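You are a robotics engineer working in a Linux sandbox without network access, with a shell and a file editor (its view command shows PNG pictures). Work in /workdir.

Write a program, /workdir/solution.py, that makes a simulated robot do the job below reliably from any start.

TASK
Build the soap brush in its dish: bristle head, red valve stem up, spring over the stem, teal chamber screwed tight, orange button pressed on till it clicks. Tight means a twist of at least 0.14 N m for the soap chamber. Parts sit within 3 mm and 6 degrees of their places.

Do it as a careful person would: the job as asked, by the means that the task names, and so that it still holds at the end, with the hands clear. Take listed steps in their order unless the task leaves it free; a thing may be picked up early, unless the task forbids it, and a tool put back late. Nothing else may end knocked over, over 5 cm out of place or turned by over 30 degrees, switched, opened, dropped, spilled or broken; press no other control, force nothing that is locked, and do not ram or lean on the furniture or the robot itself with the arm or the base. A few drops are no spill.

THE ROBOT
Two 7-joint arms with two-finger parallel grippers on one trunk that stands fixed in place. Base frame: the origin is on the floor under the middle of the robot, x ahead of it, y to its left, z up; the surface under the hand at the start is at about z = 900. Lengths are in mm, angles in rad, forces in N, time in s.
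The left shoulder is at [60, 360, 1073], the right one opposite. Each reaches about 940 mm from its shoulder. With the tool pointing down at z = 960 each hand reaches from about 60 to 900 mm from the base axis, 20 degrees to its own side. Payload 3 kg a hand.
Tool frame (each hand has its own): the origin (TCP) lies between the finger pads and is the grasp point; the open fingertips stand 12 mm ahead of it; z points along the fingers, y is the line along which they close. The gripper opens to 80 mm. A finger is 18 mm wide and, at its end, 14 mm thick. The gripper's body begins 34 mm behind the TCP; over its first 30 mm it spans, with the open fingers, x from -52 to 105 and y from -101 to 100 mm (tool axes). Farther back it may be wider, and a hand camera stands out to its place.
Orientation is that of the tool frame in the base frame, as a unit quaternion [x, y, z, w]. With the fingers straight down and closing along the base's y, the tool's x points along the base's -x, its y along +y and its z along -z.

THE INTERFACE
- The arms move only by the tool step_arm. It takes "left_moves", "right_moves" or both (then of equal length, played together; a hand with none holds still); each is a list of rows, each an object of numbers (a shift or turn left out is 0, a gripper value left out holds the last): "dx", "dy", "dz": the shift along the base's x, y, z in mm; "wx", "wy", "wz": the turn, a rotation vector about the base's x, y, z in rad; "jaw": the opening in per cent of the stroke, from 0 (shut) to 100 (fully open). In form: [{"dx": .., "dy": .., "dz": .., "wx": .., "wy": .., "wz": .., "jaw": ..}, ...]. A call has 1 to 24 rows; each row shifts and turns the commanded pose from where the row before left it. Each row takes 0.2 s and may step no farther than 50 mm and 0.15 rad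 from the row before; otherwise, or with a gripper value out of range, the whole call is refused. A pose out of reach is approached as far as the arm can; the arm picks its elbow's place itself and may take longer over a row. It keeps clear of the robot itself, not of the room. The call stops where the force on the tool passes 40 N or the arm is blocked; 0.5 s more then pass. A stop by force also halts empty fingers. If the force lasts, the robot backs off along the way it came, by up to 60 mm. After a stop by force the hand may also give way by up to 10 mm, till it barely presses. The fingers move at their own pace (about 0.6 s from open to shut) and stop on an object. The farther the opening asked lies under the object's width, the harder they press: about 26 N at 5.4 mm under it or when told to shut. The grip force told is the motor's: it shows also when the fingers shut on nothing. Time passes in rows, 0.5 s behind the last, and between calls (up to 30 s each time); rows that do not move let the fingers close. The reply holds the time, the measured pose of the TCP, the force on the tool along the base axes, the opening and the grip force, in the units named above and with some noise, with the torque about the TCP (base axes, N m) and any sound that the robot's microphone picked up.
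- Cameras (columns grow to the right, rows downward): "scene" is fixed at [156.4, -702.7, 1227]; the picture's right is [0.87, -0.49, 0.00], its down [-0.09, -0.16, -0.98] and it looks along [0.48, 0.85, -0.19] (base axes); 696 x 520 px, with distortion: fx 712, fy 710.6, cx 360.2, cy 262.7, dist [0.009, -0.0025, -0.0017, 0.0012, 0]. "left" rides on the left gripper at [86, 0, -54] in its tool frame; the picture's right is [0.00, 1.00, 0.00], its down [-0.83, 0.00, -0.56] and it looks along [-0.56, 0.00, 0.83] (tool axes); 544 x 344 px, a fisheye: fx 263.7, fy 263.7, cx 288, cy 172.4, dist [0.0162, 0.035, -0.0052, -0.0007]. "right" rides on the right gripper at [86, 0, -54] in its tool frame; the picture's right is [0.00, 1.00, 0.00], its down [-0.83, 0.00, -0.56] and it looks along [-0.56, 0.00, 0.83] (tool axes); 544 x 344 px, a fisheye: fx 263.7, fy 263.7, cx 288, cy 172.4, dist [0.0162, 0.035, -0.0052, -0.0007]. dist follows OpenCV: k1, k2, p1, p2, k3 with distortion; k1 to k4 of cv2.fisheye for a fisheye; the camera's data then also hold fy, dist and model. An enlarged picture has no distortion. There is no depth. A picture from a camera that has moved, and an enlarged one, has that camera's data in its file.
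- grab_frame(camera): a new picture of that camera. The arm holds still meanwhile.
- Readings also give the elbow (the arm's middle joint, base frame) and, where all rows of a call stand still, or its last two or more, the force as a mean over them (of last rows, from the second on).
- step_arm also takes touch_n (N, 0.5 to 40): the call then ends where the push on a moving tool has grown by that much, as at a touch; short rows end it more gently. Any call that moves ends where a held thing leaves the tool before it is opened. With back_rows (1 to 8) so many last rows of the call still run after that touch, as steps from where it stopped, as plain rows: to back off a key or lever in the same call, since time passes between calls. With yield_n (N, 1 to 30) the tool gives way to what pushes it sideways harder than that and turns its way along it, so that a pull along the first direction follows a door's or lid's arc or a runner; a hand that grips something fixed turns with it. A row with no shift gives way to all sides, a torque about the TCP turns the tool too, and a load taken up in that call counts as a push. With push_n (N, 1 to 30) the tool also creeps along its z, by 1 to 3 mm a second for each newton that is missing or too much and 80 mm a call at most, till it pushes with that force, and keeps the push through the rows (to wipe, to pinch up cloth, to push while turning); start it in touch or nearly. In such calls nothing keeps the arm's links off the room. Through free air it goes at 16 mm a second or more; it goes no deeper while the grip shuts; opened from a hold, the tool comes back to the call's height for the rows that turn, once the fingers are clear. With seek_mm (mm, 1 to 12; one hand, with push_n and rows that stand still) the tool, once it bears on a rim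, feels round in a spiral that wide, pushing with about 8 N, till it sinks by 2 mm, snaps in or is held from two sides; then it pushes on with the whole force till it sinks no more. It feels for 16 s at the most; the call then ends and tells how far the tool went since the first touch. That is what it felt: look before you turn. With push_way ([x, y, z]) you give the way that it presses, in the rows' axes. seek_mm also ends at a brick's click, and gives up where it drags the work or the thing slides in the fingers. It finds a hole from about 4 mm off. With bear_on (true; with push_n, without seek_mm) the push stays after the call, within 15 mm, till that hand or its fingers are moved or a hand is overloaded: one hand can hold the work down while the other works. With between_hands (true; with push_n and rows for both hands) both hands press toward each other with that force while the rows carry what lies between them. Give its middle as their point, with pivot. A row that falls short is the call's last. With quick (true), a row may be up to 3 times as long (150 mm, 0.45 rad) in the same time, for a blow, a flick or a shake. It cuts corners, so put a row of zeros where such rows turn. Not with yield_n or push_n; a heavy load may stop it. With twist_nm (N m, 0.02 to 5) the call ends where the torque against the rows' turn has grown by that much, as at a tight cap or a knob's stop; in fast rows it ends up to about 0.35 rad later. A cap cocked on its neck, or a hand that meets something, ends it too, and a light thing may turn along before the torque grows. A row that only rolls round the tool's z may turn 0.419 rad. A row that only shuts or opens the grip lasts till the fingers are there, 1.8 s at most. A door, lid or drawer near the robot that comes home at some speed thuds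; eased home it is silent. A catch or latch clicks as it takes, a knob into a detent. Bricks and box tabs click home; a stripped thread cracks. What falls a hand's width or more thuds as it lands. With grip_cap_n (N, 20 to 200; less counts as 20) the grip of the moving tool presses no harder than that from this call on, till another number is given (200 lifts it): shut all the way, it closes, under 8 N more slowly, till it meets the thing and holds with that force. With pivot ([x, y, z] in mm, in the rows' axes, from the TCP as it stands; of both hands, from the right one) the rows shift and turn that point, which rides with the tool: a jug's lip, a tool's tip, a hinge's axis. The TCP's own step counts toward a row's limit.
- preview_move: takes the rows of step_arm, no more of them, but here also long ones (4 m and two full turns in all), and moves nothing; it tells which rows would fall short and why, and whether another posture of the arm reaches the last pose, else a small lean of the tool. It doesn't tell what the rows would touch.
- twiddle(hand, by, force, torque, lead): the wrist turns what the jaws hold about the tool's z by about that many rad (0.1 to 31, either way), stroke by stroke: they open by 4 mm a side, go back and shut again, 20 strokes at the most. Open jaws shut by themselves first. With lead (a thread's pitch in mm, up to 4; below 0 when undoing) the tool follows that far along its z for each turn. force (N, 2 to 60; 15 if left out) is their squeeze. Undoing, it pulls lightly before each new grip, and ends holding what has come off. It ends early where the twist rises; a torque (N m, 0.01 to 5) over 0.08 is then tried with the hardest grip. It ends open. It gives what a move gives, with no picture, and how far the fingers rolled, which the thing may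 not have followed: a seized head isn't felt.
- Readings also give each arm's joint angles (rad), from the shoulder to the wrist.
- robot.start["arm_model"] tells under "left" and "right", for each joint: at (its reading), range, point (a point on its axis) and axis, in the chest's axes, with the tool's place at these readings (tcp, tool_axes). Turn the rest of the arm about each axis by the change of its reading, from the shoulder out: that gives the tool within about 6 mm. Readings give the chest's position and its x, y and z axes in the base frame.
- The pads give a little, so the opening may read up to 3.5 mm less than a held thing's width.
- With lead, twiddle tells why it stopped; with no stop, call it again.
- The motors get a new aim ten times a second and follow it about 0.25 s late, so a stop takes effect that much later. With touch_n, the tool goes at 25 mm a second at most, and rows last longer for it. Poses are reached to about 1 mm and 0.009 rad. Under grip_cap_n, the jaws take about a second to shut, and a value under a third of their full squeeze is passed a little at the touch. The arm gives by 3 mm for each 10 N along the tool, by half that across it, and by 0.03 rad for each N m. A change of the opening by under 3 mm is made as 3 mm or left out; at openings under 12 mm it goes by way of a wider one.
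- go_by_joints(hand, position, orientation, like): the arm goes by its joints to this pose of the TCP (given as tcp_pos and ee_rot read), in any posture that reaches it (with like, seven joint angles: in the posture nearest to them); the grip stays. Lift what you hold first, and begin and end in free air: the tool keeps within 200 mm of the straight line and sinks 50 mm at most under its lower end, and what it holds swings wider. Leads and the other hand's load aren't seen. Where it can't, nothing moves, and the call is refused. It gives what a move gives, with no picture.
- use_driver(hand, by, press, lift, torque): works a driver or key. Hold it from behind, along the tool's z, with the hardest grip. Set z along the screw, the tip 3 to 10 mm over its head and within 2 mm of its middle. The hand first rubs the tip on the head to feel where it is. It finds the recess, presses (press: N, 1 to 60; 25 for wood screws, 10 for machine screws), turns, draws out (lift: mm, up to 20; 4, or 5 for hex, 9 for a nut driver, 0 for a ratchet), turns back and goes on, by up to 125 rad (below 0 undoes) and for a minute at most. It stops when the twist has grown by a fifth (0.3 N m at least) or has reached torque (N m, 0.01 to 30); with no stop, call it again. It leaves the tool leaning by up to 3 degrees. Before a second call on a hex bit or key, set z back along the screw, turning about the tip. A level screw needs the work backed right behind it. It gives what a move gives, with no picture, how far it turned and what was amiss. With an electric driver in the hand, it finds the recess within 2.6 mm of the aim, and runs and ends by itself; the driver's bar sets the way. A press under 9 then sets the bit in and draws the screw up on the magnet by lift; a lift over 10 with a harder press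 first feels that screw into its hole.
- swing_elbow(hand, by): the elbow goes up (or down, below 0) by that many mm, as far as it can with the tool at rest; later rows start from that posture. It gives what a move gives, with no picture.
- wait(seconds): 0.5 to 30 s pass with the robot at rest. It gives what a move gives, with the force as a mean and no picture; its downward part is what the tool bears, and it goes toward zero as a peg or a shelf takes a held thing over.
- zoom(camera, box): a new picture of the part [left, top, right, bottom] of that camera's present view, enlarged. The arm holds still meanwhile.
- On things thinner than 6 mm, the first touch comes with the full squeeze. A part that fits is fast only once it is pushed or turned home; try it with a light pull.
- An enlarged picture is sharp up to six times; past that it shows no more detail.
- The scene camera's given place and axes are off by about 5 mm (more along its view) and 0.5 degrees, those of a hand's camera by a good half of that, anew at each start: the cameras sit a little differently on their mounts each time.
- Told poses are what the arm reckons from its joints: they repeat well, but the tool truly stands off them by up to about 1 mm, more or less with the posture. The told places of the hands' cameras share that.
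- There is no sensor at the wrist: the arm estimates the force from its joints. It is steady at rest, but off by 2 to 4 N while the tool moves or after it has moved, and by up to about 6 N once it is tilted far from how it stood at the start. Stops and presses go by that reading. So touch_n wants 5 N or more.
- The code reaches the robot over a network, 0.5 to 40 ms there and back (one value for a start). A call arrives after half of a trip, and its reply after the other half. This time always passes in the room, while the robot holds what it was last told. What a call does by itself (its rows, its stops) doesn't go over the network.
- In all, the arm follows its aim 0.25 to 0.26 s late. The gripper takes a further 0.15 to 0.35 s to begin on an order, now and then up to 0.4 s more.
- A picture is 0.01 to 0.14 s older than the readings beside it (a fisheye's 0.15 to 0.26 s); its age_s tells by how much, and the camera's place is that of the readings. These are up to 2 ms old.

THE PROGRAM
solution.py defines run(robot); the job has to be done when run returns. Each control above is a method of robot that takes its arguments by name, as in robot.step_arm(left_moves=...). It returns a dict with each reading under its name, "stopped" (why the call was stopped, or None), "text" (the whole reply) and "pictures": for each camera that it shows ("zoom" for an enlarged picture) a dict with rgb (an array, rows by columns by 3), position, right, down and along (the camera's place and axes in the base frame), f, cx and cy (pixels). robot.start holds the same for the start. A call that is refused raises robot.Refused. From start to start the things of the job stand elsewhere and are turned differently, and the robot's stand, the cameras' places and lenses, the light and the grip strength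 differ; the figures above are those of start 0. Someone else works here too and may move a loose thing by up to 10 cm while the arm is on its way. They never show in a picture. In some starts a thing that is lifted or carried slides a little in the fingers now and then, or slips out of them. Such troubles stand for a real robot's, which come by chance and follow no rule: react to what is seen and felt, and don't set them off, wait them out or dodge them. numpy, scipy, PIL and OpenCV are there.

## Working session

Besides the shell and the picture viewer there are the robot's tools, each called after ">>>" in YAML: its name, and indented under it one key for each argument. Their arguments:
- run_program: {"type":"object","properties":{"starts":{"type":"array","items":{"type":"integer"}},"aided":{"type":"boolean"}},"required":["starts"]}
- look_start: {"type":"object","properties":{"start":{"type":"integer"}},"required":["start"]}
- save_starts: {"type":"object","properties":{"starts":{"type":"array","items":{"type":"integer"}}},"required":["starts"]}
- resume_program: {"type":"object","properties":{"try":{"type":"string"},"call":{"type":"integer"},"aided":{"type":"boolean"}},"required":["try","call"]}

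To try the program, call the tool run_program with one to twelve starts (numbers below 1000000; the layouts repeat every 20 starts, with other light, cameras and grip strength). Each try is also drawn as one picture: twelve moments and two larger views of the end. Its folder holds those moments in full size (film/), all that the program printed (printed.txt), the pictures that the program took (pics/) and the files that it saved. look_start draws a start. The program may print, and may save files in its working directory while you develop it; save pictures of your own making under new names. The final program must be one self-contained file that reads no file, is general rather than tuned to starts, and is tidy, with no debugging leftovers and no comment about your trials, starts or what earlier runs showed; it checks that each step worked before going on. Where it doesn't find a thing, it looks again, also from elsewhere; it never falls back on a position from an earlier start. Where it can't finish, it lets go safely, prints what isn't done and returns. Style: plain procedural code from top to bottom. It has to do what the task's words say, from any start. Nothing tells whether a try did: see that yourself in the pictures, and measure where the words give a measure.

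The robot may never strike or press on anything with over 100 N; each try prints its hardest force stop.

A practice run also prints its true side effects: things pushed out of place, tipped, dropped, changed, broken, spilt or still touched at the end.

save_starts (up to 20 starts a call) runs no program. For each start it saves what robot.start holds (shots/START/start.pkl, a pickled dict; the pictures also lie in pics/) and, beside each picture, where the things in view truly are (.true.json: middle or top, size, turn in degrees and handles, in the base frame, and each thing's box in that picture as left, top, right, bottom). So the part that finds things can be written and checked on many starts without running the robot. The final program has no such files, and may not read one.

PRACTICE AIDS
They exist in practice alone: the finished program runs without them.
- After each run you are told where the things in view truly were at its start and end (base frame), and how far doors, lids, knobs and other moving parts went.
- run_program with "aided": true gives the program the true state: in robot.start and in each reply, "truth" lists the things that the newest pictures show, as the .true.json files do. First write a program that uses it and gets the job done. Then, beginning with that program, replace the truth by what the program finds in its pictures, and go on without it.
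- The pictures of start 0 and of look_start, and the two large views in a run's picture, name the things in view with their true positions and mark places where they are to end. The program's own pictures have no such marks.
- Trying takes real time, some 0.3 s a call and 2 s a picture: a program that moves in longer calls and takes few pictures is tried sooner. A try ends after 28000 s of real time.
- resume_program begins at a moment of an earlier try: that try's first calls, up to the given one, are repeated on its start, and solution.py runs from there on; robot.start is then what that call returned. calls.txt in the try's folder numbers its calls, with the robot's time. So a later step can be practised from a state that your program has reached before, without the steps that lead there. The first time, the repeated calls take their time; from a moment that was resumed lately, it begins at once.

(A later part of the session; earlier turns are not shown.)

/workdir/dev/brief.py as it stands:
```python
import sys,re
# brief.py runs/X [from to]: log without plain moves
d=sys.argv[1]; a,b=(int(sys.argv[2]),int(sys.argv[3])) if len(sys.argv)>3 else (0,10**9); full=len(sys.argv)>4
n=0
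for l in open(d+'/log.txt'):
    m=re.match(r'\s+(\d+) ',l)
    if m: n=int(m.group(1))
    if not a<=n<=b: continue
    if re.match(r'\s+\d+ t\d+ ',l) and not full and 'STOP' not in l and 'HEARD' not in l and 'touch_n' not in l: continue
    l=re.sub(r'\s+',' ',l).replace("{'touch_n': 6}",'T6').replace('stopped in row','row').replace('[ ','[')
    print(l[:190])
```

>>> run_program:
  starts: [60,61,62,63,64,65,66,67,68,69,70,71]
  aided: true

```text
start 60: the program ran to its end; ended at 288 s after 160 calls; force stops 0; side effects: none; picture: runs/042_start60/film.png
truly, at the start (base frame, mm): brush dish middle [576.0, -16.0, 908.0], turned -64.0 degrees; bristle head middle [632.0, 106.0, 923.0], turned 133.0 degrees; brush valve middle [748.0, 152.0, 922.0], turned 114.0 degrees; valve spring middle [586.0, -98.0, 912.0], turned -167.0 degrees; soap chamber middle [645.0, -176.0, 926.0], turned -9.0 degrees; push button middle [690.0, -31.0, 912.0], turned 59.0 degrees; kitchen scale tare button middle [797.0, -30.0, 919.0], slid to -0.0 (shut 0.0, open 2.0); kitchen scale middle [880.0, 30.0, 909.0], turned -87.0 degrees; dish cloth middle [845.0, -223.0, 904.0], its own corners [[750.0, -128.0, 903.0], [751.0, -317.0, 904.0], [939.0, -314.0, 903.0], [937.0, -131.0, 903.0]], 100% lying open
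truly, at the end (base frame, mm): brush dish middle [576.0, -16.0, 908.0], turned -66.0 degrees; bristle head middle [576.0, -15.0, 928.0], turned 77.0 degrees; brush valve middle [576.0, -15.0, 961.0], turned 51.0 degrees; valve spring middle [576.0, -16.0, 969.0], turned 163.0 degrees; soap chamber middle [576.0, -15.0, 965.0], turned -74.0 degrees; push button middle [576.0, -15.0, 998.0], turned 50.0 degrees; kitchen scale tare button middle [797.0, -30.0, 919.0], slid to -0.0 (shut 0.0, open 2.0); kitchen scale middle [880.0, 30.0, 909.0], turned -87.0 degrees; dish cloth middle [845.0, -223.0, 904.0], its own corners [[750.0, -128.0, 903.0], [751.0, -317.0, 904.0], [939.0, -314.0, 903.0], [937.0, -131.0, 903.0]], 100% lying open
truly, parts that move: kitchen scale tare button slides from 0 (shut) to 2 (open) mm: -0 at the start, -0 to -0 on the way, -0 at the end; blender speed dial turns from 0 (shut) to 120 (open) degrees: 0 at the start, 0 to 0 on the way, 0 at the end; left crockery cupboard door turns from 0 (shut) to 100 (open) degrees: 0 at the start, 0 to 0 on the way, 0 at the end; dial turns from 0 (shut) to 355 (open) degrees: 0 at the start, 0 to 0 on the way, 0 at the end
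50 Trouble: the fingers did not close on the spring.
159 The brush is built.

start 61: the program ran to its end; ended at 238 s after 148 calls; force stops 0; side effects: none; picture: runs/042_start61/film.png
truly, at the start (base frame, mm): brush dish middle [434.0, 64.0, 908.0], turned 136.0 degrees; bristle head middle [352.0, 139.0, 923.0], turned -10.0 degrees; brush valve middle [528.0, 94.0, 922.0], turned -121.0 degrees; valve spring middle [609.0, 5.0, 912.0], turned -18.0 degrees; soap chamber middle [539.0, -137.0, 926.0], turned -112.0 degrees; push button middle [510.0, -23.0, 912.0], turned 55.0 degrees; kitchen scale middle [601.0, 219.0, 909.0], turned -42.0 degrees; kitchen scale tare button middle [584.0, 118.0, 919.0], slid to -0.0 (shut 0.0, open 2.0); knob middle [750.0, 424.0, 1175.0], turned -45.0 degrees; kitchen roll middle [750.0, 424.0, 1024.0], turned -45.0 degrees; milk jug middle [799.0, 269.0, 950.0], turned -135.0 degrees; dish cloth middle [755.0, 16.0, 904.0], its own corners [[621.0, 16.0, 903.0], [755.0, -118.0, 904.0], [886.0, 18.0, 903.0], [755.0, 146.0, 903.0]], 100% lying open; kitchen roll stand middle [750.0, 424.0, 1037.0], turned -45.0 degrees; mug of coffee middle [902.0, -138.0, 947.0], turned -75.0 degrees; blender speed dial middle [861.0, 111.0, 985.0], turned to 0.0 degrees (shut 0.0, open 120.0); blender lid middle [926.0, 177.0, 1262.0], turned -45.0 degrees
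truly, at the end (base frame, mm): brush dish middle [435.0, 64.0, 908.0], turned 134.0 degrees; bristle head middle [434.0, 64.0, 928.0], turned -54.0 degrees; brush valve middle [434.0, 64.0, 961.0], turned -173.0 degrees; valve spring middle [433.0, 63.0, 969.0], turned -112.0 degrees; soap chamber middle [434.0, 64.0, 965.0], turned -154.0 degrees; push button middle [434.0, 64.0, 997.0], turned 117.0 degrees; kitchen scale tare button middle [584.0, 118.0, 919.0], slid to -0.0 (shut 0.0, open 2.0); kitchen scale middle [601.0, 219.0, 909.0], turned -42.0 degrees; dish cloth middle [755.0, 16.0, 904.0], its own corners [[621.0, 16.0, 903.0], [755.0, -118.0, 904.0], [886.0, 18.0, 903.0], [755.0, 146.0, 903.0]], 100% lying open
truly, parts that move: kitchen scale tare button slides from 0 (shut) to 2 (open) mm: -0 at the start, -0 to -0 on the way, -0 at the end; blender speed dial turns from 0 (shut) to 120 (open) degrees: 0 at the start, 0 to 0 on the way, 0 at the end; dial turns from 0 (shut) to 355 (open) degrees: 0 at the start, 0 to 0 on the way, 0 at the end; left crockery cupboard door turns from 0 (shut) to 100 (open) degrees: 0 at the start, 0 to 0 on the way, 0 at the end
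147 The brush is built.

start 62: the program ran to its end; ended at 292 s after 175 calls; force stops 0; side effects: none; picture: runs/042_start62/film.png
truly, at the start (base frame, mm): brush dish middle [692.0, 137.0, 908.0], turned -71.0 degrees; bristle head middle [704.0, 0.0, 923.0], turned -30.0 degrees; brush valve middle [597.0, 73.0, 922.0], turned -56.0 degrees; valve spring middle [631.0, 19.0, 912.0], turned -157.0 degrees; soap chamber middle [683.0, -107.0, 926.0], turned -115.0 degrees; push button middle [808.0, -56.0, 912.0], turned -1.0 degrees
truly, at the end (base frame, mm): brush dish middle [694.0, 138.0, 908.0], turned -73.0 degrees; bristle head middle [694.0, 138.0, 928.0], turned -67.0 degrees; brush valve middle [694.0, 138.0, 961.0], turned -95.0 degrees; valve spring middle [694.0, 138.0, 969.0], turned -144.0 degrees; soap chamber middle [694.0, 138.0, 965.0], turned 141.0 degrees; push button middle [694.0, 138.0, 997.0], turned 16.0 degrees; kitchen scale tare button middle [897.0, 70.0, 919.0], slid to -0.0 (shut 0.0, open 2.0); kitchen scale middle [980.0, 130.0, 909.0], turned -87.0 degrees; dish cloth middle [945.0, -123.0, 904.0], its own corners [[850.0, -28.0, 903.0], [851.0, -217.0, 904.0], [1039.0, -214.0, 903.0], [1037.0, -31.0, 903.0]], 100% lying open
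truly, parts that move: kitchen scale tare button slides from 0 (shut) to 2 (open) mm: -0 at the start, -0 to -0 on the way, -0 at the end; blender speed dial turns from 0 (shut) to 120 (open) degrees: 0 at the start, 0 to 0 on the way, 0 at the end; left crockery cupboard door turns from 0 (shut) to 100 (open) degrees: 0 at the start, 0 to 0 on the way, 0 at the end; dial turns from 0 (shut) to 355 (open) degrees: 0 at the start, 0 to 0 on the way, 0 at the end
164 Trouble: the button does not sit right.
174 The brush is built.

start 63: the program ran to its end; ended at 256 s after 152 calls; force stops 0; side effects: none; picture: runs/042_start63/film.png
truly, at the start (base frame, mm): brush dish middle [448.0, 20.0, 908.0], turned -54.0 degrees; bristle head middle [614.0, -90.0, 923.0], turned -88.0 degrees; brush valve middle [493.0, 190.0, 922.0], turned -67.0 degrees; valve spring middle [575.0, -18.0, 912.0], turned 74.0 degrees; soap chamber middle [514.0, -62.0, 926.0], turned 52.0 degrees; push button middle [542.0, 126.0, 912.0], turned 45.0 degrees; kitchen scale middle [636.0, 255.0, 909.0], turned -42.0 degrees; kitchen scale tare button middle [620.0, 154.0, 919.0], slid to -0.0 (shut 0.0, open 2.0); knob middle [785.0, 460.0, 1175.0], turned -45.0 degrees; kitchen roll middle [785.0, 460.0, 1024.0], turned -45.0 degrees
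truly, at the end (base frame, mm): brush dish middle [448.0, 19.0, 908.0], turned -56.0 degrees; bristle head middle [448.0, 19.0, 928.0], turned -135.0 degrees; brush valve middle [448.0, 19.0, 961.0], turned -135.0 degrees; valve spring middle [447.0, 19.0, 969.0], turned 96.0 degrees; soap chamber middle [448.0, 19.0, 965.0], turned -23.0 degrees; push button middle [448.0, 19.0, 997.0], turned 134.0 degrees; kitchen scale tare button middle [620.0, 154.0, 919.0], slid to -0.0 (shut 0.0, open 2.0); kitchen scale middle [636.0, 255.0, 909.0], turned -42.0 degrees; dish cloth middle [790.0, 51.0, 904.0], its own corners [[656.0, 51.0, 903.0], [790.0, -82.0, 904.0], [922.0, 53.0, 903.0], [790.0, 181.0, 903.0]], 100% lying open
truly, parts that move: kitchen scale tare button slides from 0 (shut) to 2 (open) mm: -0 at the start, -0 to -0 on the way, -0 at the end; blender speed dial turns from 0 (shut) to 120 (open) degrees: 0 at the start, 0 to 0 on the way, 0 at the end; dial turns from 0 (shut) to 355 (open) degrees: 0 at the start, 0 to 0 on the way, 0 at the end; left crockery cupboard door turns from 0 (shut) to 100 (open) degrees: 0 at the start, 0 to 0 on the way, 0 at the end
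67 Trouble: the chamber slipped out of the fingers.
151 The brush is built.

start 64: the program ran to its end; ended at 271 s after 162 calls; force stops 0; side effects: none; picture: runs/042_start64/film.png
truly, at the start (base frame, mm): brush dish middle [593.0, -14.0, 908.0], turned -180.0 degrees; bristle head middle [622.0, 183.0, 923.0], turned 93.0 degrees; brush valve middle [558.0, 101.0, 922.0], turned -37.0 degrees; valve spring middle [741.0, 46.0, 912.0], turned -91.0 degrees; soap chamber middle [739.0, -112.0, 926.0], turned 14.0 degrees; push button middle [627.0, 89.0, 912.0], turned -140.0 degrees; mug of coffee middle [890.0, -385.0, 947.0], turned -120.0 degrees; dish cloth middle [895.0, -173.0, 904.0], its own corners [[800.0, -78.0, 903.0], [801.0, -267.0, 904.0], [989.0, -264.0, 903.0], [987.0, -81.0, 903.0]], 100% lying open; kitchen scale tare button middle [847.0, 20.0, 919.0], slid to -0.0 (shut 0.0, open 2.0); kitchen scale middle [930.0, 80.0, 909.0], turned -87.0 degrees; dial middle [1010.0, -340.0, 948.0], turned to 0.0 degrees (shut 0.0, open 355.0)
truly, at the end (base frame, mm): brush dish middle [593.0, -14.0, 908.0], turned 178.0 degrees; bristle head middle [594.0, -13.0, 928.0], turned 34.0 degrees; brush valve middle [594.0, -13.0, 961.0], turned -87.0 degrees; valve spring middle [594.0, -12.0, 969.0], turned 157.0 degrees; soap chamber middle [594.0, -13.0, 965.0], turned -42.0 degrees; push button middle [594.0, -12.0, 998.0], turned -131.0 degrees; kitchen scale tare button middle [847.0, 20.0, 919.0], slid to -0.0 (shut 0.0, open 2.0); dish cloth middle [895.0, -173.0, 904.0], its own corners [[800.0, -78.0, 903.0], [801.0, -267.0, 904.0], [989.0, -264.0, 903.0], [987.0, -81.0, 903.0]], 100% lying open; kitchen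 scale middle [930.0, 80.0, 909.0], turned -87.0 degrees
truly, parts that move: kitchen scale tare button slides from 0 (shut) to 2 (open) mm: -0 at the start, -0 to -0 on the way, -0 at the end; dial turns from 0 (shut) to 355 (open) degrees: 0 at the start, 0 to 0 on the way, 0 at the end; blender speed dial turns from 0 (shut) to 120 (open) degrees: 0 at the start, 0 to 0 on the way, 0 at the end; left crockery cupboard door turns from 0 (shut) to 100 (open) degrees: 0 at the start, 0 to 0 on the way, 0 at the end
161 The brush is built.

start 65: the program ran to its end; ended at 277 s after 162 calls; force stops 0; side effects: none; picture: runs/042_start65/film.png
truly, at the start (base frame, mm): brush dish middle [392.0, 21.0, 908.0], turned -114.0 degrees; bristle head middle [615.0, -84.0, 923.0], turned 119.0 degrees; brush valve middle [540.0, 4.0, 922.0], turned 78.0 degrees; valve spring middle [488.0, 83.0, 912.0], turned 30.0 degrees; soap chamber middle [501.0, -68.0, 926.0], turned 152.0 degrees; push button middle [541.0, -134.0, 912.0], turned 50.0 degrees; kitchen scale tare button middle [584.0, 118.0, 919.0], slid to -0.0 (shut 0.0, open 2.0); kitchen scale middle [601.0, 219.0, 909.0], turned -42.0 degrees; knob middle [750.0, 424.0, 1175.0], turned -45.0 degrees; kitchen roll middle [750.0, 424.0, 1024.0], turned -45.0 degrees; milk jug middle [799.0, 269.0, 950.0], turned -135.0 degrees; blender speed dial middle [861.0, 111.0, 985.0], turned to 0.0 degrees (shut 0.0, open 120.0); blender jug middle [944.0, 159.0, 1153.0], turned -45.0 degrees; dish cloth middle [755.0, 16.0, 904.0], its own corners [[621.0, 16.0, 903.0], [755.0, -118.0, 904.0], [886.0, 18.0, 903.0], [755.0, 146.0, 903.0]], 100% lying open; kitchen roll stand middle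 [750.0, 424.0, 1037.0], turned -45.0 degrees; blender middle [926.0, 177.0, 975.0], turned -45.0 degrees
truly, at the end (base frame, mm): brush dish middle [392.0, 21.0, 908.0], turned -116.0 degrees; bristle head middle [392.0, 20.0, 928.0], turned 63.0 degrees; brush valve middle [392.0, 21.0, 961.0], turned 49.0 degrees; valve spring middle [392.0, 21.0, 969.0], turned 12.0 degrees; soap chamber middle [392.0, 20.0, 965.0], turned 101.0 degrees; push button middle [392.0, 20.0, 997.0], turned 34.0 degrees; kitchen scale tare button middle [584.0, 118.0, 919.0], slid to -0.0 (shut 0.0, open 2.0); kitchen scale middle [601.0, 219.0, 909.0], turned -42.0 degrees; dish cloth middle [755.0, 16.0, 904.0], its own corners [[621.0, 16.0, 903.0], [755.0, -118.0, 904.0], [886.0, 18.0, 903.0], [755.0, 146.0, 903.0]], 100% lying open
truly, parts that move: kitchen scale tare button slides from 0 (shut) to 2 (open) mm: -0 at the start, -0 to -0 on the way, -0 at the end; blender speed dial turns from 0 (shut) to 120 (open) degrees: 0 at the start, 0 to 0 on the way, 0 at the end; dial turns from 0 (shut) to 355 (open) degrees: 0 at the start, 0 to 0 on the way, 0 at the end; left crockery cupboard door turns from 0 (shut) to 100 (open) degrees: 0 at the start, 0 to 0 on the way, 0 at the end
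55 Trouble: the fingers did not close on the spring.
161 The brush is built.

start 66: the program ran to its end; ended at 228 s after 141 calls; force stops 0; side effects: none; picture: runs/042_start66/film.png
truly, at the start (base frame, mm): brush dish middle [497.0, 75.0, 908.0], turned -36.0 degrees; bristle head middle [534.0, 189.0, 923.0], turned -133.0 degrees; brush valve middle [528.0, -39.0, 922.0], turned -73.0 degrees; valve spring middle [441.0, 19.0, 912.0], turned -42.0 degrees; soap chamber middle [585.0, -81.0, 926.0], turned 72.0 degrees; push button middle [701.0, 4.0, 912.0], turned 42.0 degrees; kitchen scale tare button middle [655.0, 189.0, 919.0], slid to -0.0 (shut 0.0, open 2.0); kitchen scale middle [672.0, 290.0, 909.0], turned -42.0 degrees; dish cloth middle [825.0, 86.0, 904.0], its own corners [[692.0, 86.0, 903.0], [826.0, -47.0, 904.0], [957.0, 89.0, 903.0], [825.0, 217.0, 903.0]], 100% lying open; blender speed dial middle [931.0, 182.0, 985.0], turned to 0.0 degrees (shut 0.0, open 120.0); milk jug middle [870.0, 339.0, 950.0], turned -135.0 degrees; kitchen roll middle [820.0, 495.0, 1024.0], turned -45.0 degrees; blender jug middle [1015.0, 230.0, 1153.0], turned -45.0 degrees; blender middle [997.0, 247.0, 975.0], turned -45.0 degrees; kitchen roll stand middle [820.0, 495.0, 1037.0], turned -45.0 degrees
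truly, at the end (base frame, mm): brush dish middle [498.0, 75.0, 908.0], turned -38.0 degrees; bristle head middle [498.0, 75.0, 928.0], turned 166.0 degrees; brush valve middle [498.0, 75.0, 961.0], turned -114.0 degrees; valve spring middle [497.0, 74.0, 969.0], turned -126.0 degrees; soap chamber middle [498.0, 75.0, 965.0], turned 37.0 degrees; push button middle [498.0, 74.0, 998.0], turned -37.0 degrees; kitchen scale tare button middle [655.0, 189.0, 919.0], slid to -0.0 (shut 0.0, open 2.0); kitchen scale middle [672.0, 290.0, 909.0], turned -42.0 degrees; dish cloth middle [825.0, 86.0, 904.0], its own corners [[692.0, 86.0, 903.0], [826.0, -47.0, 904.0], [957.0, 89.0, 903.0], [825.0, 217.0, 903.0]], 100% lying open
truly, parts that move: kitchen scale tare button slides from 0 (shut) to 2 (open) mm: -0 at the start, -0 to -0 on the way, -0 at the end; blender speed dial turns from 0 (shut) to 120 (open) degrees: 0 at the start, 0 to 0 on the way, 0 at the end; left crockery cupboard door turns from 0 (shut) to 100 (open) degrees: 0 at the start, 0 to 0 on the way, 0 at the end; dial turns from 0 (shut) to 355 (open) degrees: 0 at the start, 0 to 0 on the way, 0 at the end
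140 The brush is built.

start 67: the program ran to its end; ended at 233 s after 141 calls; force stops 0; side effects: none; picture: runs/042_start67/film.png
truly, at the start (base frame, mm): brush dish middle [416.0, -70.0, 908.0], turned 63.0 degrees; bristle head middle [365.0, 55.0, 923.0], turned -175.0 degrees; brush valve middle [376.0, 163.0, 922.0], turned -7.0 degrees; valve spring middle [607.0, -131.0, 912.0], turned 65.0 degrees; soap chamber middle [558.0, -81.0, 926.0], turned 155.0 degrees; push button middle [508.0, -8.0, 912.0], turned -30.0 degrees; kitchen scale middle [601.0, 219.0, 909.0], turned -42.0 degrees; kitchen scale tare button middle [584.0, 119.0, 919.0], slid to -0.0 (shut 0.0, open 2.0); kitchen roll middle [749.0, 425.0, 1024.0], turned -45.0 degrees; milk jug middle [799.0, 269.0, 950.0], turned -135.0 degrees
truly, at the end (base frame, mm): brush dish middle [417.0, -71.0, 908.0], turned 61.0 degrees; bristle head middle [417.0, -72.0, 928.0], turned 135.0 degrees; brush valve middle [416.0, -72.0, 961.0], turned -71.0 degrees; valve spring middle [416.0, -72.0, 969.0], turned -19.0 degrees; soap chamber middle [417.0, -72.0, 965.0], turned 78.0 degrees; push button middle [417.0, -72.0, 997.0], turned -71.0 degrees; kitchen scale tare button middle [584.0, 119.0, 919.0], slid to -0.0 (shut 0.0, open 2.0); kitchen scale middle [601.0, 219.0, 909.0], turned -42.0 degrees; dish cloth middle [755.0, 16.0, 904.0], its own corners [[621.0, 16.0, 903.0], [755.0, -117.0, 904.0], [886.0, 18.0, 903.0], [754.0, 146.0, 903.0]], 100% lying open
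truly, parts that move: kitchen scale tare button slides from 0 (shut) to 2 (open) mm: -0 at the start, -0 to -0 on the way, -0 at the end; blender speed dial turns from 0 (shut) to 120 (open) degrees: 0 at the start, 0 to 0 on the way, 0 at the end; left crockery cupboard door turns from 0 (shut) to 100 (open) degrees: 0 at the start, 0 to 0 on the way, 0 at the end; dial turns from 0 (shut) to 355 (open) degrees: 0 at the start, 0 to 0 on the way, 0 at the end
140 The brush is built.

start 68: the program ran to its end; ended at 274 s after 167 calls; force stops 0; side effects: none; picture: runs/042_start68/film.png
truly, at the start (base frame, mm): brush dish middle [581.0, -94.0, 908.0], turned 41.0 degrees; bristle head middle [461.0, 164.0, 923.0], turned 65.0 degrees; brush valve middle [458.0, 14.0, 922.0], turned -26.0 degrees; valve spring middle [629.0, 142.0, 912.0], turned -50.0 degrees; soap chamber middle [641.0, 4.0, 926.0], turned -97.0 degrees; push button middle [516.0, 56.0, 912.0], turned -147.0 degrees; kitchen scale tare button middle [655.0, 189.0, 919.0], slid to -0.0 (shut 0.0, open 2.0); kitchen scale middle [672.0, 290.0, 909.0], turned -42.0 degrees; kitchen roll middle [820.0, 495.0, 1024.0], turned -45.0 degrees; milk jug middle [870.0, 340.0, 950.0], turned -135.0 degrees; blender speed dial middle [931.0, 182.0, 985.0], turned to 0.0 degrees (shut 0.0, open 120.0); dish cloth middle [825.0, 87.0, 904.0], its own corners [[692.0, 87.0, 903.0], [826.0, -46.0, 904.0], [957.0, 89.0, 903.0], [825.0, 217.0, 903.0]], 100% lying open; blender jug middle [1015.0, 230.0, 1153.0], turned -45.0 degrees
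truly, at the end (base frame, mm): brush dish middle [582.0, -94.0, 908.0], turned 39.0 degrees; bristle head middle [582.0, -94.0, 928.0], turned -3.0 degrees; brush valve middle [583.0, -94.0, 961.0], turned -82.0 degrees; valve spring middle [583.0, -93.0, 969.0], turned -105.0 degrees; soap chamber middle [583.0, -94.0, 965.0], turned 135.0 degrees; push button middle [583.0, -94.0, 998.0], turned 146.0 degrees; kitchen scale tare button middle [655.0, 189.0, 919.0], slid to -0.0 (shut 0.0, open 2.0); dish cloth middle [825.0, 87.0, 904.0], its own corners [[692.0, 87.0, 903.0], [826.0, -46.0, 904.0], [957.0, 89.0, 903.0], [825.0, 217.0, 903.0]], 100% lying open; mug of coffee middle [972.0, -67.0, 947.0], turned -75.0 degrees
truly, parts that move: kitchen scale tare button slides from 0 (shut) to 2 (open) mm: -0 at the start, -0 to -0 on the way, -0 at the end; blender speed dial turns from 0 (shut) to 120 (open) degrees: 0 at the start, 0 to 0 on the way, 0 at the end; left crockery cupboard door turns from 0 (shut) to 100 (open) degrees: 0 at the start, 0 to 0 on the way, 0 at the end; dial turns from 0 (shut) to 355 (open) degrees: 0 at the start, 0 to 0 on the way, 0 at the end
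128 Trouble: the fingers did not close on the button.
166 The brush is built.

start 69: the program ran to its end; ended at 235 s after 145 calls; force stops 0; side effects: none; picture: runs/042_start69/film.png
truly, at the start (base frame, mm): brush dish middle [598.0, 73.0, 908.0], turned -81.0 degrees; bristle head middle [593.0, 185.0, 923.0], turned 57.0 degrees; brush valve middle [712.0, -33.0, 922.0], turned -178.0 degrees; valve spring middle [526.0, -5.0, 912.0], turned -4.0 degrees; soap chamber middle [585.0, -74.0, 926.0], turned -42.0 degrees; push button middle [708.0, 60.0, 912.0], turned 174.0 degrees; mug of coffee middle [840.0, -335.0, 947.0], turned -120.0 degrees; dish cloth middle [845.0, -123.0, 904.0], its own corners [[750.0, -28.0, 903.0], [751.0, -217.0, 904.0], [939.0, -214.0, 903.0], [937.0, -31.0, 903.0]], 100% lying open; kitchen scale tare button middle [797.0, 70.0, 919.0], slid to -0.0 (shut 0.0, open 2.0); kitchen scale middle [880.0, 130.0, 909.0], turned -87.0 degrees; dial middle [960.0, -290.0, 948.0], turned to 0.0 degrees (shut 0.0, open 355.0); kitchen timer middle [960.0, -290.0, 917.0], turned -90.0 degrees
truly, at the end (base frame, mm): brush dish middle [598.0, 73.0, 908.0], turned -83.0 degrees; bristle head middle [599.0, 72.0, 928.0], turned 0.0 degrees; brush valve middle [599.0, 72.0, 961.0], turned 138.0 degrees; valve spring middle [599.0, 71.0, 969.0], turned -70.0 degrees; soap chamber middle [599.0, 72.0, 965.0], turned -71.0 degrees; push button middle [599.0, 72.0, 997.0], turned -159.0 degrees; kitchen scale tare button middle [797.0, 70.0, 919.0], slid to -0.0 (shut 0.0, open 2.0); kitchen scale middle [880.0, 130.0, 909.0], turned -87.0 degrees; dish cloth middle [845.0, -123.0, 904.0], its own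 corners [[750.0, -28.0, 903.0], [751.0, -217.0, 904.0], [939.0, -214.0, 903.0], [937.0, -31.0, 903.0]], 100% lying open
truly, parts that move: kitchen scale tare button slides from 0 (shut) to 2 (open) mm: -0 at the start, -0 to -0 on the way, -0 at the end; dial turns from 0 (shut) to 355 (open) degrees: 0 at the start, 0 to 0 on the way, 0 at the end; blender speed dial turns from 0 (shut) to 120 (open) degrees: 0 at the start, 0 to 0 on the way, 0 at the end; left crockery cupboard door turns from 0 (shut) to 100 (open) degrees: 0 at the start, 0 to 0 on the way, 0 at the end
144 The brush is built.

start 70: the program ran to its end; ended at 273 s after 167 calls; force stops 0; side effects: none; picture: runs/042_start70/film.png
truly, at the start (base frame, mm): brush dish middle [407.0, 13.0, 908.0], turned -151.0 degrees; bristle head middle [365.0, 135.0, 923.0], turned -60.0 degrees; brush valve middle [320.0, 73.0, 922.0], turned 177.0 degrees; valve spring middle [588.0, 69.0, 912.0], turned -135.0 degrees; soap chamber middle [479.0, 155.0, 926.0], turned -126.0 degrees; push button middle [641.0, 15.0, 912.0], turned 99.0 degrees; knob middle [749.0, 495.0, 1175.0], turned -45.0 degrees; kitchen scale middle [601.0, 290.0, 909.0], turned -42.0 degrees; kitchen scale tare button middle [584.0, 189.0, 919.0], slid to -0.0 (shut 0.0, open 2.0); kitchen roll middle [749.0, 495.0, 1024.0], turned -45.0 degrees; milk jug middle [799.0, 340.0, 950.0], turned -135.0 degrees; blender jug middle [944.0, 230.0, 1153.0], turned -45.0 degrees; kitchen roll stand middle [749.0, 495.0, 1037.0], turned -45.0 degrees; blender speed dial middle [861.0, 182.0, 985.0], turned to 0.0 degrees (shut 0.0, open 120.0); dish cloth middle [754.0, 87.0, 904.0], its own corners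 [[621.0, 87.0, 903.0], [755.0, -47.0, 904.0], [886.0, 89.0, 903.0], [754.0, 217.0, 903.0]], 100% lying open; blender middle [926.0, 248.0, 975.0], turned -45.0 degrees
truly, at the end (base frame, mm): brush dish middle [408.0, 12.0, 908.0], turned -152.0 degrees; bristle head middle [407.0, 13.0, 928.0], turned -80.0 degrees; brush valve middle [407.0, 12.0, 961.0], turned 138.0 degrees; valve spring middle [408.0, 12.0, 969.0], turned 127.0 degrees; soap chamber middle [407.0, 13.0, 965.0], turned 168.0 degrees; push button middle [407.0, 13.0, 997.0], turned 24.0 degrees; kitchen scale tare button middle [584.0, 189.0, 919.0], slid to -0.0 (shut 0.0, open 2.0); kitchen scale middle [601.0, 290.0, 909.0], turned -42.0 degrees; dish cloth middle [754.0, 87.0, 904.0], its own corners [[621.0, 87.0, 903.0], [755.0, -47.0, 904.0], [886.0, 89.0, 903.0], [754.0, 217.0, 903.0]], 100% lying open
truly, parts that move: kitchen scale tare button slides from 0 (shut) to 2 (open) mm: -0 at the start, -0 to -0 on the way, -0 at the end; blender speed dial turns from 0 (shut) to 120 (open) degrees: 0 at the start, 0 to 0 on the way, 0 at the end; dial turns from 0 (shut) to 355 (open) degrees: 0 at the start, 0 to 0 on the way, 0 at the end
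61 Trouble: the fingers did not close on the spring.
166 The brush is built.

start 71: the program ran to its end; ended at 1055 s after 662 calls; force stops 0; side effects: sb button on the floor; picture: runs/042_start71/film.png
truly, at the start (base frame, mm): brush dish middle [418.0, 19.0, 908.0], turned 50.0 degrees; bristle head middle [303.0, 54.0, 923.0], turned 92.0 degrees; brush valve middle [526.0, -166.0, 922.0], turned 89.0 degrees; valve spring middle [586.0, -80.0, 912.0], turned -124.0 degrees; soap chamber middle [485.0, -61.0, 926.0], turned -129.0 degrees; push button middle [545.0, 37.0, 912.0], turned -155.0 degrees; kitchen scale tare button middle [584.0, 118.0, 919.0], slid to -0.0 (shut 0.0, open 2.0); kitchen scale middle [601.0, 219.0, 909.0], turned -42.0 degrees; knob middle [750.0, 424.0, 1175.0], turned -45.0 degrees; blender speed dial middle [861.0, 111.0, 985.0], turned to 0.0 degrees (shut 0.0, open 120.0); blender jug middle [944.0, 159.0, 1153.0], turned -45.0 degrees; milk jug middle [799.0, 269.0, 950.0], turned -135.0 degrees; dish cloth middle [755.0, 16.0, 904.0], its own corners [[621.0, 16.0, 903.0], [755.0, -118.0, 904.0], [886.0, 18.0, 903.0], [755.0, 146.0, 903.0]], 100% lying open; kitchen roll middle [750.0, 424.0, 1024.0], turned -45.0 degrees; blender middle [926.0, 177.0, 975.0], turned -45.0 degrees; kitchen roll stand middle [750.0, 424.0, 1037.0], turned -45.0 degrees
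truly, at the end (base frame, mm): brush dish middle [419.0, 18.0, 908.0], turned 48.0 degrees; bristle head middle [392.0, 60.0, 941.0], turned 16.0 degrees; brush valve middle [371.0, 103.0, 915.0], turned 16.0 degrees; valve spring middle [366.0, 115.0, 912.0], turned -162.0 degrees; soap chamber middle [377.0, 92.0, 929.0], turned -166.0 degrees; push button middle [221.0, 241.0, 12.0], turned 141.0 degrees; kitchen scale tare button middle [584.0, 118.0, 919.0], slid to -0.0 (shut 0.0, open 2.0); kitchen scale middle [601.0, 219.0, 909.0], turned -42.0 degrees; knob middle [750.0, 424.0, 1175.0], turned -45.0 degrees; dish cloth middle [755.0, 16.0, 904.0], its own corners [[621.0, 16.0, 903.0], [755.0, -118.0, 904.0], [886.0, 18.0, 903.0], [755.0, 146.0, 903.0]], 100% lying open; kitchen roll middle [750.0, 424.0, 1024.0], turned -45.0 degrees
truly, parts that move: kitchen scale tare button slides from 0 (shut) to 2 (open) mm: -0 at the start, -0 to -0 on the way, -0 at the end; blender speed dial turns from 0 (shut) to 120 (open) degrees: 0 at the start, 0 to 0 on the way, 0 at the end; dial turns from 0 (shut) to 355 (open) degrees: 0 at the start, 0 to 0 on the way, 0 at the end; left crockery cupboard door turns from 0 (shut) to 100 (open) degrees: 0 at the start, 0 to 0 on the way, 0 at the end
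142 Trouble: the button does not sit right.
228 Trouble: the chamber is not where it was seen.
302 Trouble: cannot see the valve.
374 Trouble: cannot see the valve.
446 Trouble: cannot see the valve.
518 Trouble: cannot see the valve.
590 Trouble: cannot see the valve.
662 Trouble: cannot see the valve.
662 Not done: head not in place, valve not in place, spring not in place, chamber not in place, button not in place, button not clicked.
```

```bash
cd /workdir && python3 dev/brief.py runs/042_start71 118 165 full | cut -c1-330
```

```text
 118 t200 l n12 [419.9 19.1 1016.8] yaw-44 lean0.1 o71.6 F[1.1 0.2 -1.6] Tz0.06 
 119 t203 l n10 T6 [419.1 20.6 968.1] yaw-44 lean0.1 o71.6 F[0.5 -1. -0.5] Tz0.27 
 120 t204 l n1 [419.2 20.6 968.1] yaw-44 lean0.1 o51.2 F[0.6 -1. -0.5] Tz0.27 
 121 t205 l n3 [419.4 20.7 971.1] yaw-44 lean0.1 o51.2 F[0.2 0.5 -2.8] Tz0.17 
 122 t206 l n3 [418.7 18.3 970.6] yaw-44 lean0.1 o51.2 F[1.2 1. -2.7] Tz0.19 
 123 t208 l n4 T6 [418.8 18.2 968. ] yaw-44 lean0.1 o51.2 F[2. 0.4 -1.7] Tz0.33 STOP row 4 (left h 
 124 t209 l n1 [418.8 18.2 968. ] yaw-44 lean0.1 o72.3 F[1.9 0.5 -1.7] Tz0.33 
 125 t210 l n4 [419.1 18.4 1018.9] yaw-44 lean0.1 o72.3 F[0.9 1.7 -1.5] Tz0.03 
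 126 fit_askew chamber q0.00 [419.0 11.9 990.6 t0.0] true [419 18 939-991 t0] 2.5s 
 127 fit_resting dish q1.05 [418.8 18.3 900.0 t0.0] true [419 18 900-916 t0] 0.1s 
 128 fit_resting chamber q0.87 [418.8 18.2 939.3 t0.0] true [419 18 939-991 t0] 0.1s 
>> pick button 
 129 t216 l n7 [545. 34.5 1017.5] yaw-34 lean0.1 o72.3 F[1.8 1.3 -1.8] Tz0.04 
 130 t217 l n1 [545. 34.5 1017.5] yaw-34 lean0.1 o54.1 F[1.8 1.4 -1.8] Tz0.04 
 131 fit_resting button q1.22 [544.8 37.0 900.0 t0.0] true [545 37 900-923 t0] 0.1s 
 132 t218 l n3 [545.2 37.1 1017.4] yaw-34 lean0.1 o54.1 F[-0.2 0.7 -2.2] Tz0.07 
 133 t222 l n20 T6 [544.4 37.2 919.4] yaw-34 lean0.1 o54.1 F[0.6 0. -1.1] Tz0.23 
 134 t224 l n1 [544.5 37.2 919.5] yaw-34 lean0.1 o36.6 F[0.6 0.2 -1.3] Tz0.23 
>> put button 
 135 t225 l n6 [544.3 37.5 1025.2] yaw-34 lean0.1 o36.6 F[0.3 0.2 -2.1] Tz0.02 
 136 t227 l n7 [418.4 18.1 1033.1] yaw-43 lean0.1 o36.6 F[0.4 -1.7 -3.1] Tz0.13 
 137 fit_held button q0.86 [418.7 18.0 1014.1 t0.1] true [419 18 1014-1038 t0] held [-0.3 0.1 19. ] guess [-0.3 0. 19.5] 0.1s 
 137 fit_near chamber q0.80 [419.1 18.4 939.3 t0.0] true [419 18 939-991 t0] 0.1s 
 138 t229 l n3 [419.5 18.3 1020.5] yaw-43 lean0.3 o38.3 F[0.7 0.9 -0.5] Tz0.11 
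 139 t231 l n7 T6 [419. 18. 1005.5] yaw-43 lean0.1 o38.3 F[0.5 1.3 -0.6] Tz0.06 STOP row 7 (left h 
 140 t232 l n1 [419. 18. 1005.5] yaw-43 lean0.1 o54.5 F[0.6 1.4 -1.6] Tz0.04 
 141 t233 l n4 [418.3 18.5 1038. ] yaw-43 lean0.1 o54.5 F[-0.6 1. -1.8] Tz0.08 
 142 fit_askew button q0.00 [419.2 18.0 986.8 t0.0] true [419 18 986-1010 t0] 0.1s 
Trouble: the button does not sit right. 
>> free_hands 
>> review 
 143 t235 l n3 [419.4 18.2 1019.2] yaw-44 lean0.1 o54.5 F[1. 0.7 -3. ] Tz0.17 
 144 fit_resting dish q1.07 [419.3 18.5 900.0 t0.0] true [419 18 900-916 t0] 0.1s 
 145 fit_askew head q1.11 [419.1 18.1 905.0 t0.0] true [419 18 905-951 t0] 0.1s 
 146 fit_askew chamber q0.47 [419.0 18.2 939.3 t0.0] true [419 18 939-991 t0] 3.2s 
>> search 
 147 t240 l n1 [419.4 18.2 1019.4] yaw-44 lean0.1 o79.9 F[1. 0.7 -3. ] Tz0.15 
 148 t242 l n8 [338.8 94.4 1140. ] yaw-44 lean0.2 o79.9 F[0.8 1.8 -1. ] Tz0.05 
 162 t284 l n13 [424. 23.8 1139.8] yaw-130 lean0.2 o79.9 F[1.2 1.9 -2.4] Tz0.02 
```

```bash
cd /workdir && python3 dev/brief.py runs/042_start62 135 175 full | cut -c1-330
```

```text
 135 fit_resting dish q1.20 [694.0 139.8 902.2 t0.0] true [694 138 900-916 t0] 0.3s 
 136 t236 r n13 [661.4 113.8 1021.8] yaw78 lean0.2 o80.0 F[-0.2 0.5 -0.2] Tz0.11 
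 137 fit_resting dish q1.20 [691.9 139.5 901.5 t0.0] true [694 138 900-916 t0] 0.3s 
 138 t240 r n12 [663. 117.4 1022.2] yaw153 lean0.0 o80.0 F[0. -0.2 -1.4] Tz-0.01 
 139 fit_resting dish q1.23 [691.9 137.8 901.3 t0.0] true [694 138 900-916 t0] 0.4s 
 140 t245 r n19 [814.6 -64.8 1020.6] yaw22 lean17.0 o80.0 F[-0.2 1.7 -0.1] Tz-0.14 
 141 t246 r n1 [814.6 -64.8 1020.6] yaw22 lean17.0 o54.0 F[-0.3 1.7 -0.2] Tz-0.15 
 142 fit_resting button q1.25 [808.2 -54.8 900.0 t0.0] true [808 -56 900-923 t0] 0.0s 
 143 t247 r n3 [808.2 -54.4 1019.1] yaw22 lean17.0 o54.0 F[1.3 -0.4 0.4] Tz-0.03 
 144 t252 r n21 T6 [808.3 -54.7 918.9] yaw22 lean17.0 o54.0 F[1. 0.4 1.8] Tz0.13 
 145 t254 r n1 [808.3 -54.8 918.8] yaw22 lean17.0 o37.2 F[1.1 0.3 1.6] Tz0.13 
>> put button 
 146 t255 r n6 [808.2 -54.6 1023.5] yaw22 lean17.0 o37.2 F[-0.7 0. -0.3] Tz0.14 
 147 t258 r n10 [694.6 137.6 1031.2] yaw38 lean17.3 o38.6 F[0.6 0.4 0.1] Tz0.15 
 148 fit_held button q0.68 [694.6 137.5 1012.0 t0.4] true [695 137 1012-1036 t0] held [5.7 -0.1 18.4] guess [5.5 -0. 18. ] 0.1s 
 148 fit_near chamber q1.14 [693.7 138.2 938.9 t0.0] true [694 138 939-991 t0] 0.1s 
 149 t259 r n3 [694. 138.2 1019.8] yaw38 lean17.3 o38.9 F[0.7 1.2 0.6] Tz0.07 
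 150 t261 r n6 T6 [694. 138.6 1005.6] yaw38 lean17.3 o38.9 F[0.5 -0.4 1.9] Tz0.1 STOP row 6 (right 
 151 t262 r n1 [694. 138.6 1005.5] yaw38 lean17.3 o53.8 F[0.3 -0.2 1.2] Tz0.11 
 152 t264 r n4 [693.9 138.4 1037.6] yaw38 lean17.3 o53.8 F[1.1 0.6 -0.4] Tz0.01 
 153 fit_askew button q0.87 [693.3 139.4 986.0 t0.0] true [694 139 986-1010 t0] 0.1s 
>> press 
 154 t268 r n18 [379.7 -440.1 1219.7] yaw-0 lean0.0 o53.8 F[0.5 1.6 0. ] Tz0.02 
 155 t272 l n18 [694.2 138.5 1037. ] yaw-19 lean0.3 o71.4 F[-1.1 -1.1 1.3] Tz0.15 
 156 fit_resting button q1.26 [693.6 139.2 986.3 t0.0] true [694 139 986-1010 t0] 0.1s 
 157 t274 l n3 [693.3 139.2 1035.9] yaw-19 lean0.3 o71.4 F[-0.2 -1.6 1.9] Tz0.11 
 158 t275 l n1 [693.3 139.1 1035.8] yaw-19 lean0.3 o0.0 F[-0.2 -1.6 2. ] Tz0.12 
 159 t279 l n17 {'touch_n': 12} [694. 139.1 1021.4] yaw-19 lean0.3 o0.0 F[-0.9 0.1 2.7] Tz0.14 STOP row 17 (left HEARD snap 
 160 t280 l n3 [693.3 139.5 1035.5] yaw-19 lean0.3 o0.0 F[-1.2 -0.6 0. ] Tz0.02 
 161 t282 l n1 [693.4 139.5 1035.5] yaw-19 lean0.3 o72.0 F[-1.3 -0.6 0. ] Tz0.01 
>> centre 1.5 
 162 fit_resting dish q1.19 [694.2 137.9 900.0 t0.0] true [694 138 900-916 t0] 0.1s 
 163 fit_resting chamber q1.38 [694.3 138.7 938.9 t0.0] true [694 138 939-991 t0] 0.1s 
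 164 fit_askew button q0.00 [694.2 138.8 985.2 t0.0] true [694 138 985-1009 t0] 0.1s 
Trouble: the button does not sit right. 
>> free_hands 
>> review 
 165 t284 l n3 [694.1 137.8 1018.5] yaw-19 lean0.4 o72.0 F[-1.3 -2.7 0.7] Tz0.14 
 166 fit_resting dish q1.13 [694.0 137.7 900.0 t0.0] true [694 138 900-916 t0] 0.1s 
 167 fit_askew head q1.33 [694.1 138.4 905.0 t0.0] true [694 138 905-951 t0] 0.1s 
 168 fit_askew chamber q0.69 [693.8 138.6 938.9 t0.0] true [694 138 939-991 t0] 2.4s 
 169 fit_askew button q1.13 [694.0 138.6 984.7 t0.0] true [694 138 985-1009 t0] 0.2s 
>> centre 1.5 
 170 t288 l n3 [694.3 137.8 1034.5] yaw-19 lean0.4 o72.0 F[-1.5 0. 1. ] Tz-0.02 
 171 t289 l n3 [694.2 138. 1036. ] yaw-19 lean0.4 o72.0 F[-1.1 0. 0.8] Tz-0.01 
 172 fit_resting dish q1.19 [694.1 137.8 900.0 t0.0] true [694 138 900-916 t0] 0.1s 
 173 fit_resting chamber q1.35 [694.2 138.6 938.9 t0.0] true [694 138 939-991 t0] 0.2s 
 174 fit_askew button q1.06 [694.5 138.6 984.7 t0.0] true [694 138 985-1009 t0] 0.1s 
The brush is built. 
>> free_hands 
 175 t292 l n6 [694. 137.3 1150.1] yaw-19 lean0.3 o72.0 F[0.2 -0.6 2.4] Tz0.07 
CPU 46.59309268 {'clicked', 'tight'} 
END dish[694 138 900-916 t0] head[694 138 905-951 t0] valve[694 138 939-983 t0] spring[694 138 957-981 t0] chamber[694 138 939-991 t0] button[694 138 985-1009 t0] 
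```

View /workdir/runs/042_start71/film.png

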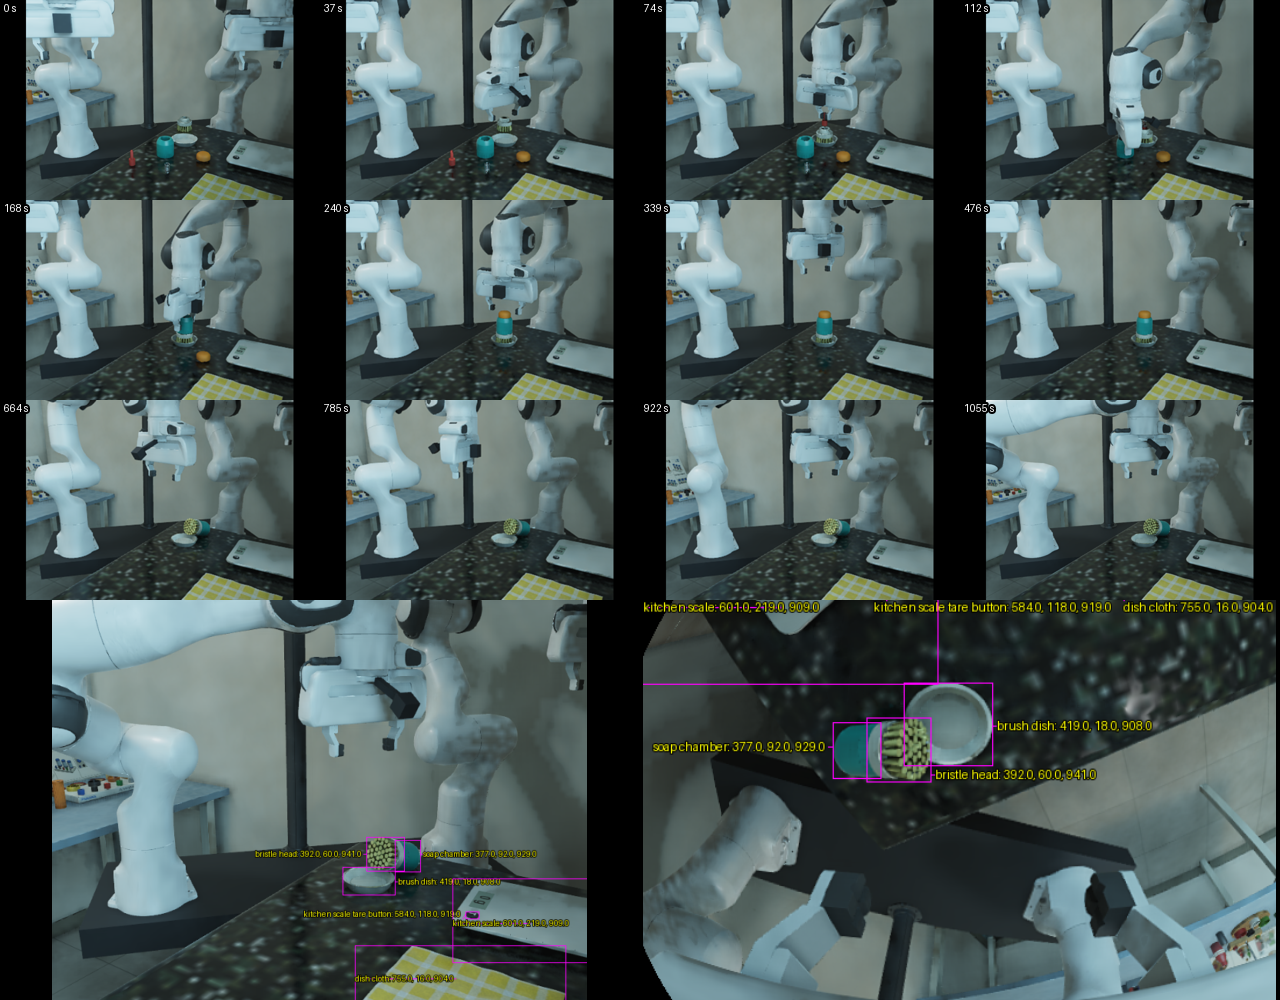

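```bash
cd /workdir && cat dev/rp.py; cat dev/qs.py | head -50
```

```text
"""replay helpers: load fits of a run"""
import sys, json, pickle, glob, numpy as np, cv2
sys.path.insert(0,'dev')
import main as M
np.set_printoptions(precision=2,suppress=True,linewidth=200)
NAMES = dict(dish='brush dish', head='bristle head', valve='brush valve', spring='valve spring', chamber='soap chamber', button='push button')
def fits(d): 
    L=pickle.load(open(d+'/fits.pkl','rb'))
    for l in L: l['dir']=d
    return L
def pic_of(l):
    zs=[int(x.split()[0]) for x in open(l['dir']+'/calls.txt') if x.split()[-1]=='zoom']
    f=sorted(glob.glob(l['dir']+'/pics/*_zoom.png'),key=lambda f:int(f.split('/')[-1].split('_')[0]))[zs.index(l['n'])]; raw=json.load(open(f[:-3]+'json')); raw['rgb']=cv2.imread(f)[:,:,::-1].copy()
    M.now.update(left_opening=l['opening'],left_tcp_pos=l['tool'][:3,3],left_ee_rot=M.turn_of(l['tool']).as_quat()); pic=M.read_picture(raw,'left'); pic['camera']=l['camera']; pic['tool']=l['tool']; pic['slack']=0; pic['holding']=l.get('holding')
    M.places.clear(); M.places.update(l['places']); M.built[:]=l['built']
    return pic
def draw(pic, name, pose, scale=3, crop=True):
    im = cv2.resize(pic['rgb'][:, :, ::-1], None, fx=scale, fy=scale, interpolation=cv2.INTER_CUBIC)
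    P, N = M.seen_outline(pic, name, pose, 1.0)
    if not len(P): return im
    px=M.project(pic,P); d,i=pic['tree'].query(np.c_[px,3*M.doubled(N)]); t=pic['weights'][i]*np.exp(-.5*(d/1.2)**2)
    for (u, v), w in zip(px, t):
        cv2.circle(im, (int((u + .5) * scale * 4), int((v + .5) * scale * 4)), 8, (0, 255, 0) if w > .3 else (255, 0, 255), -1, cv2.LINE_AA, 2)
    if crop:
        a=px*scale; c=(a.min(0)+a.max(0))/2; h=(a.max(0)-a.min(0)).max()/2+20*scale
        im=cv2.getRectSubPix(im,(int(2*h),int(2*h)),tuple(map(float,c)))
    return im
def sheet(ims, out='/tmp/a.png', cols=4, size=420, labels=None):
    cols=min(cols,len(ims))
    W = np.zeros((size * ((len(ims) + cols - 1) // cols), size * cols, 3), np.uint8)
    for k, im in enumerate(ims):
        t = cv2.resize(im, (size, size), interpolation=cv2.INTER_AREA if im.shape[0]>size else cv2.INTER_CUBIC)
        if labels: cv2.putText(t, labels[k], (3, 14), cv2.FONT_HERSHEY_SIMPLEX, .45, (0, 255, 255), 1)
        W[k // cols * size:(k // cols + 1) * size, k % cols * size:(k % cols + 1) * size] = t
    cv2.imwrite(out, W)
if __name__=='__main__':
    ims=[];lab=[]
    for a in sys.argv[1:]:
        if a.startswith('runs'): L=fits(a); continue
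        n,_,name=a.partition(':'); crop=not n.endswith('f'); n=int(n.rstrip('f'))
        for l in L:
            if l['n']==n and l['pose'] is not None and (not name or l['name']==name):
                ims.append(draw(pic_of(l),l['name'],l['pose'],crop=crop)); lab.append(f"{l['dir'][5:]} {n} {l['name']} {l['q']:.2f}")
    sheet(ims,labels=lab)
import sys; sys.path.insert(0,'dev')
from rp import *
from collections import defaultdict
S=defaultdict(lambda:[[],[]])
for d in sys.argv[1:]:
    try: L=fits(d)
    except Exception: continue
    for l in L:
        t=l['truth'].get(NAMES[l['name']])
        if l['pose'] is None or not t: continue
        mid=M.out_of(l['pose'],M.HEIGHT[l['name']]/2*M.UP); e=np.linalg.norm(mid-t['centre'])
        f=l['f'].replace('fit_upright','fit_near')
        if f=='fit_near' and l['name'] in l['built']: f='built'
        if e<(16 if f=='spot' else 5) : S[l['name'],f][0].append(l['q'])
        elif e>25: S[l['name'],f][1].append(l['q'])
for k in sorted(S):
    a,b=S[k]
    print(f'{k[0]:8s}{k[1]:10s}',len(a),np.percentile(a,[0,10,50,90]) if a else '','false',len(b),np.percentile(b,[50,90,99,100]) if b else '')
```

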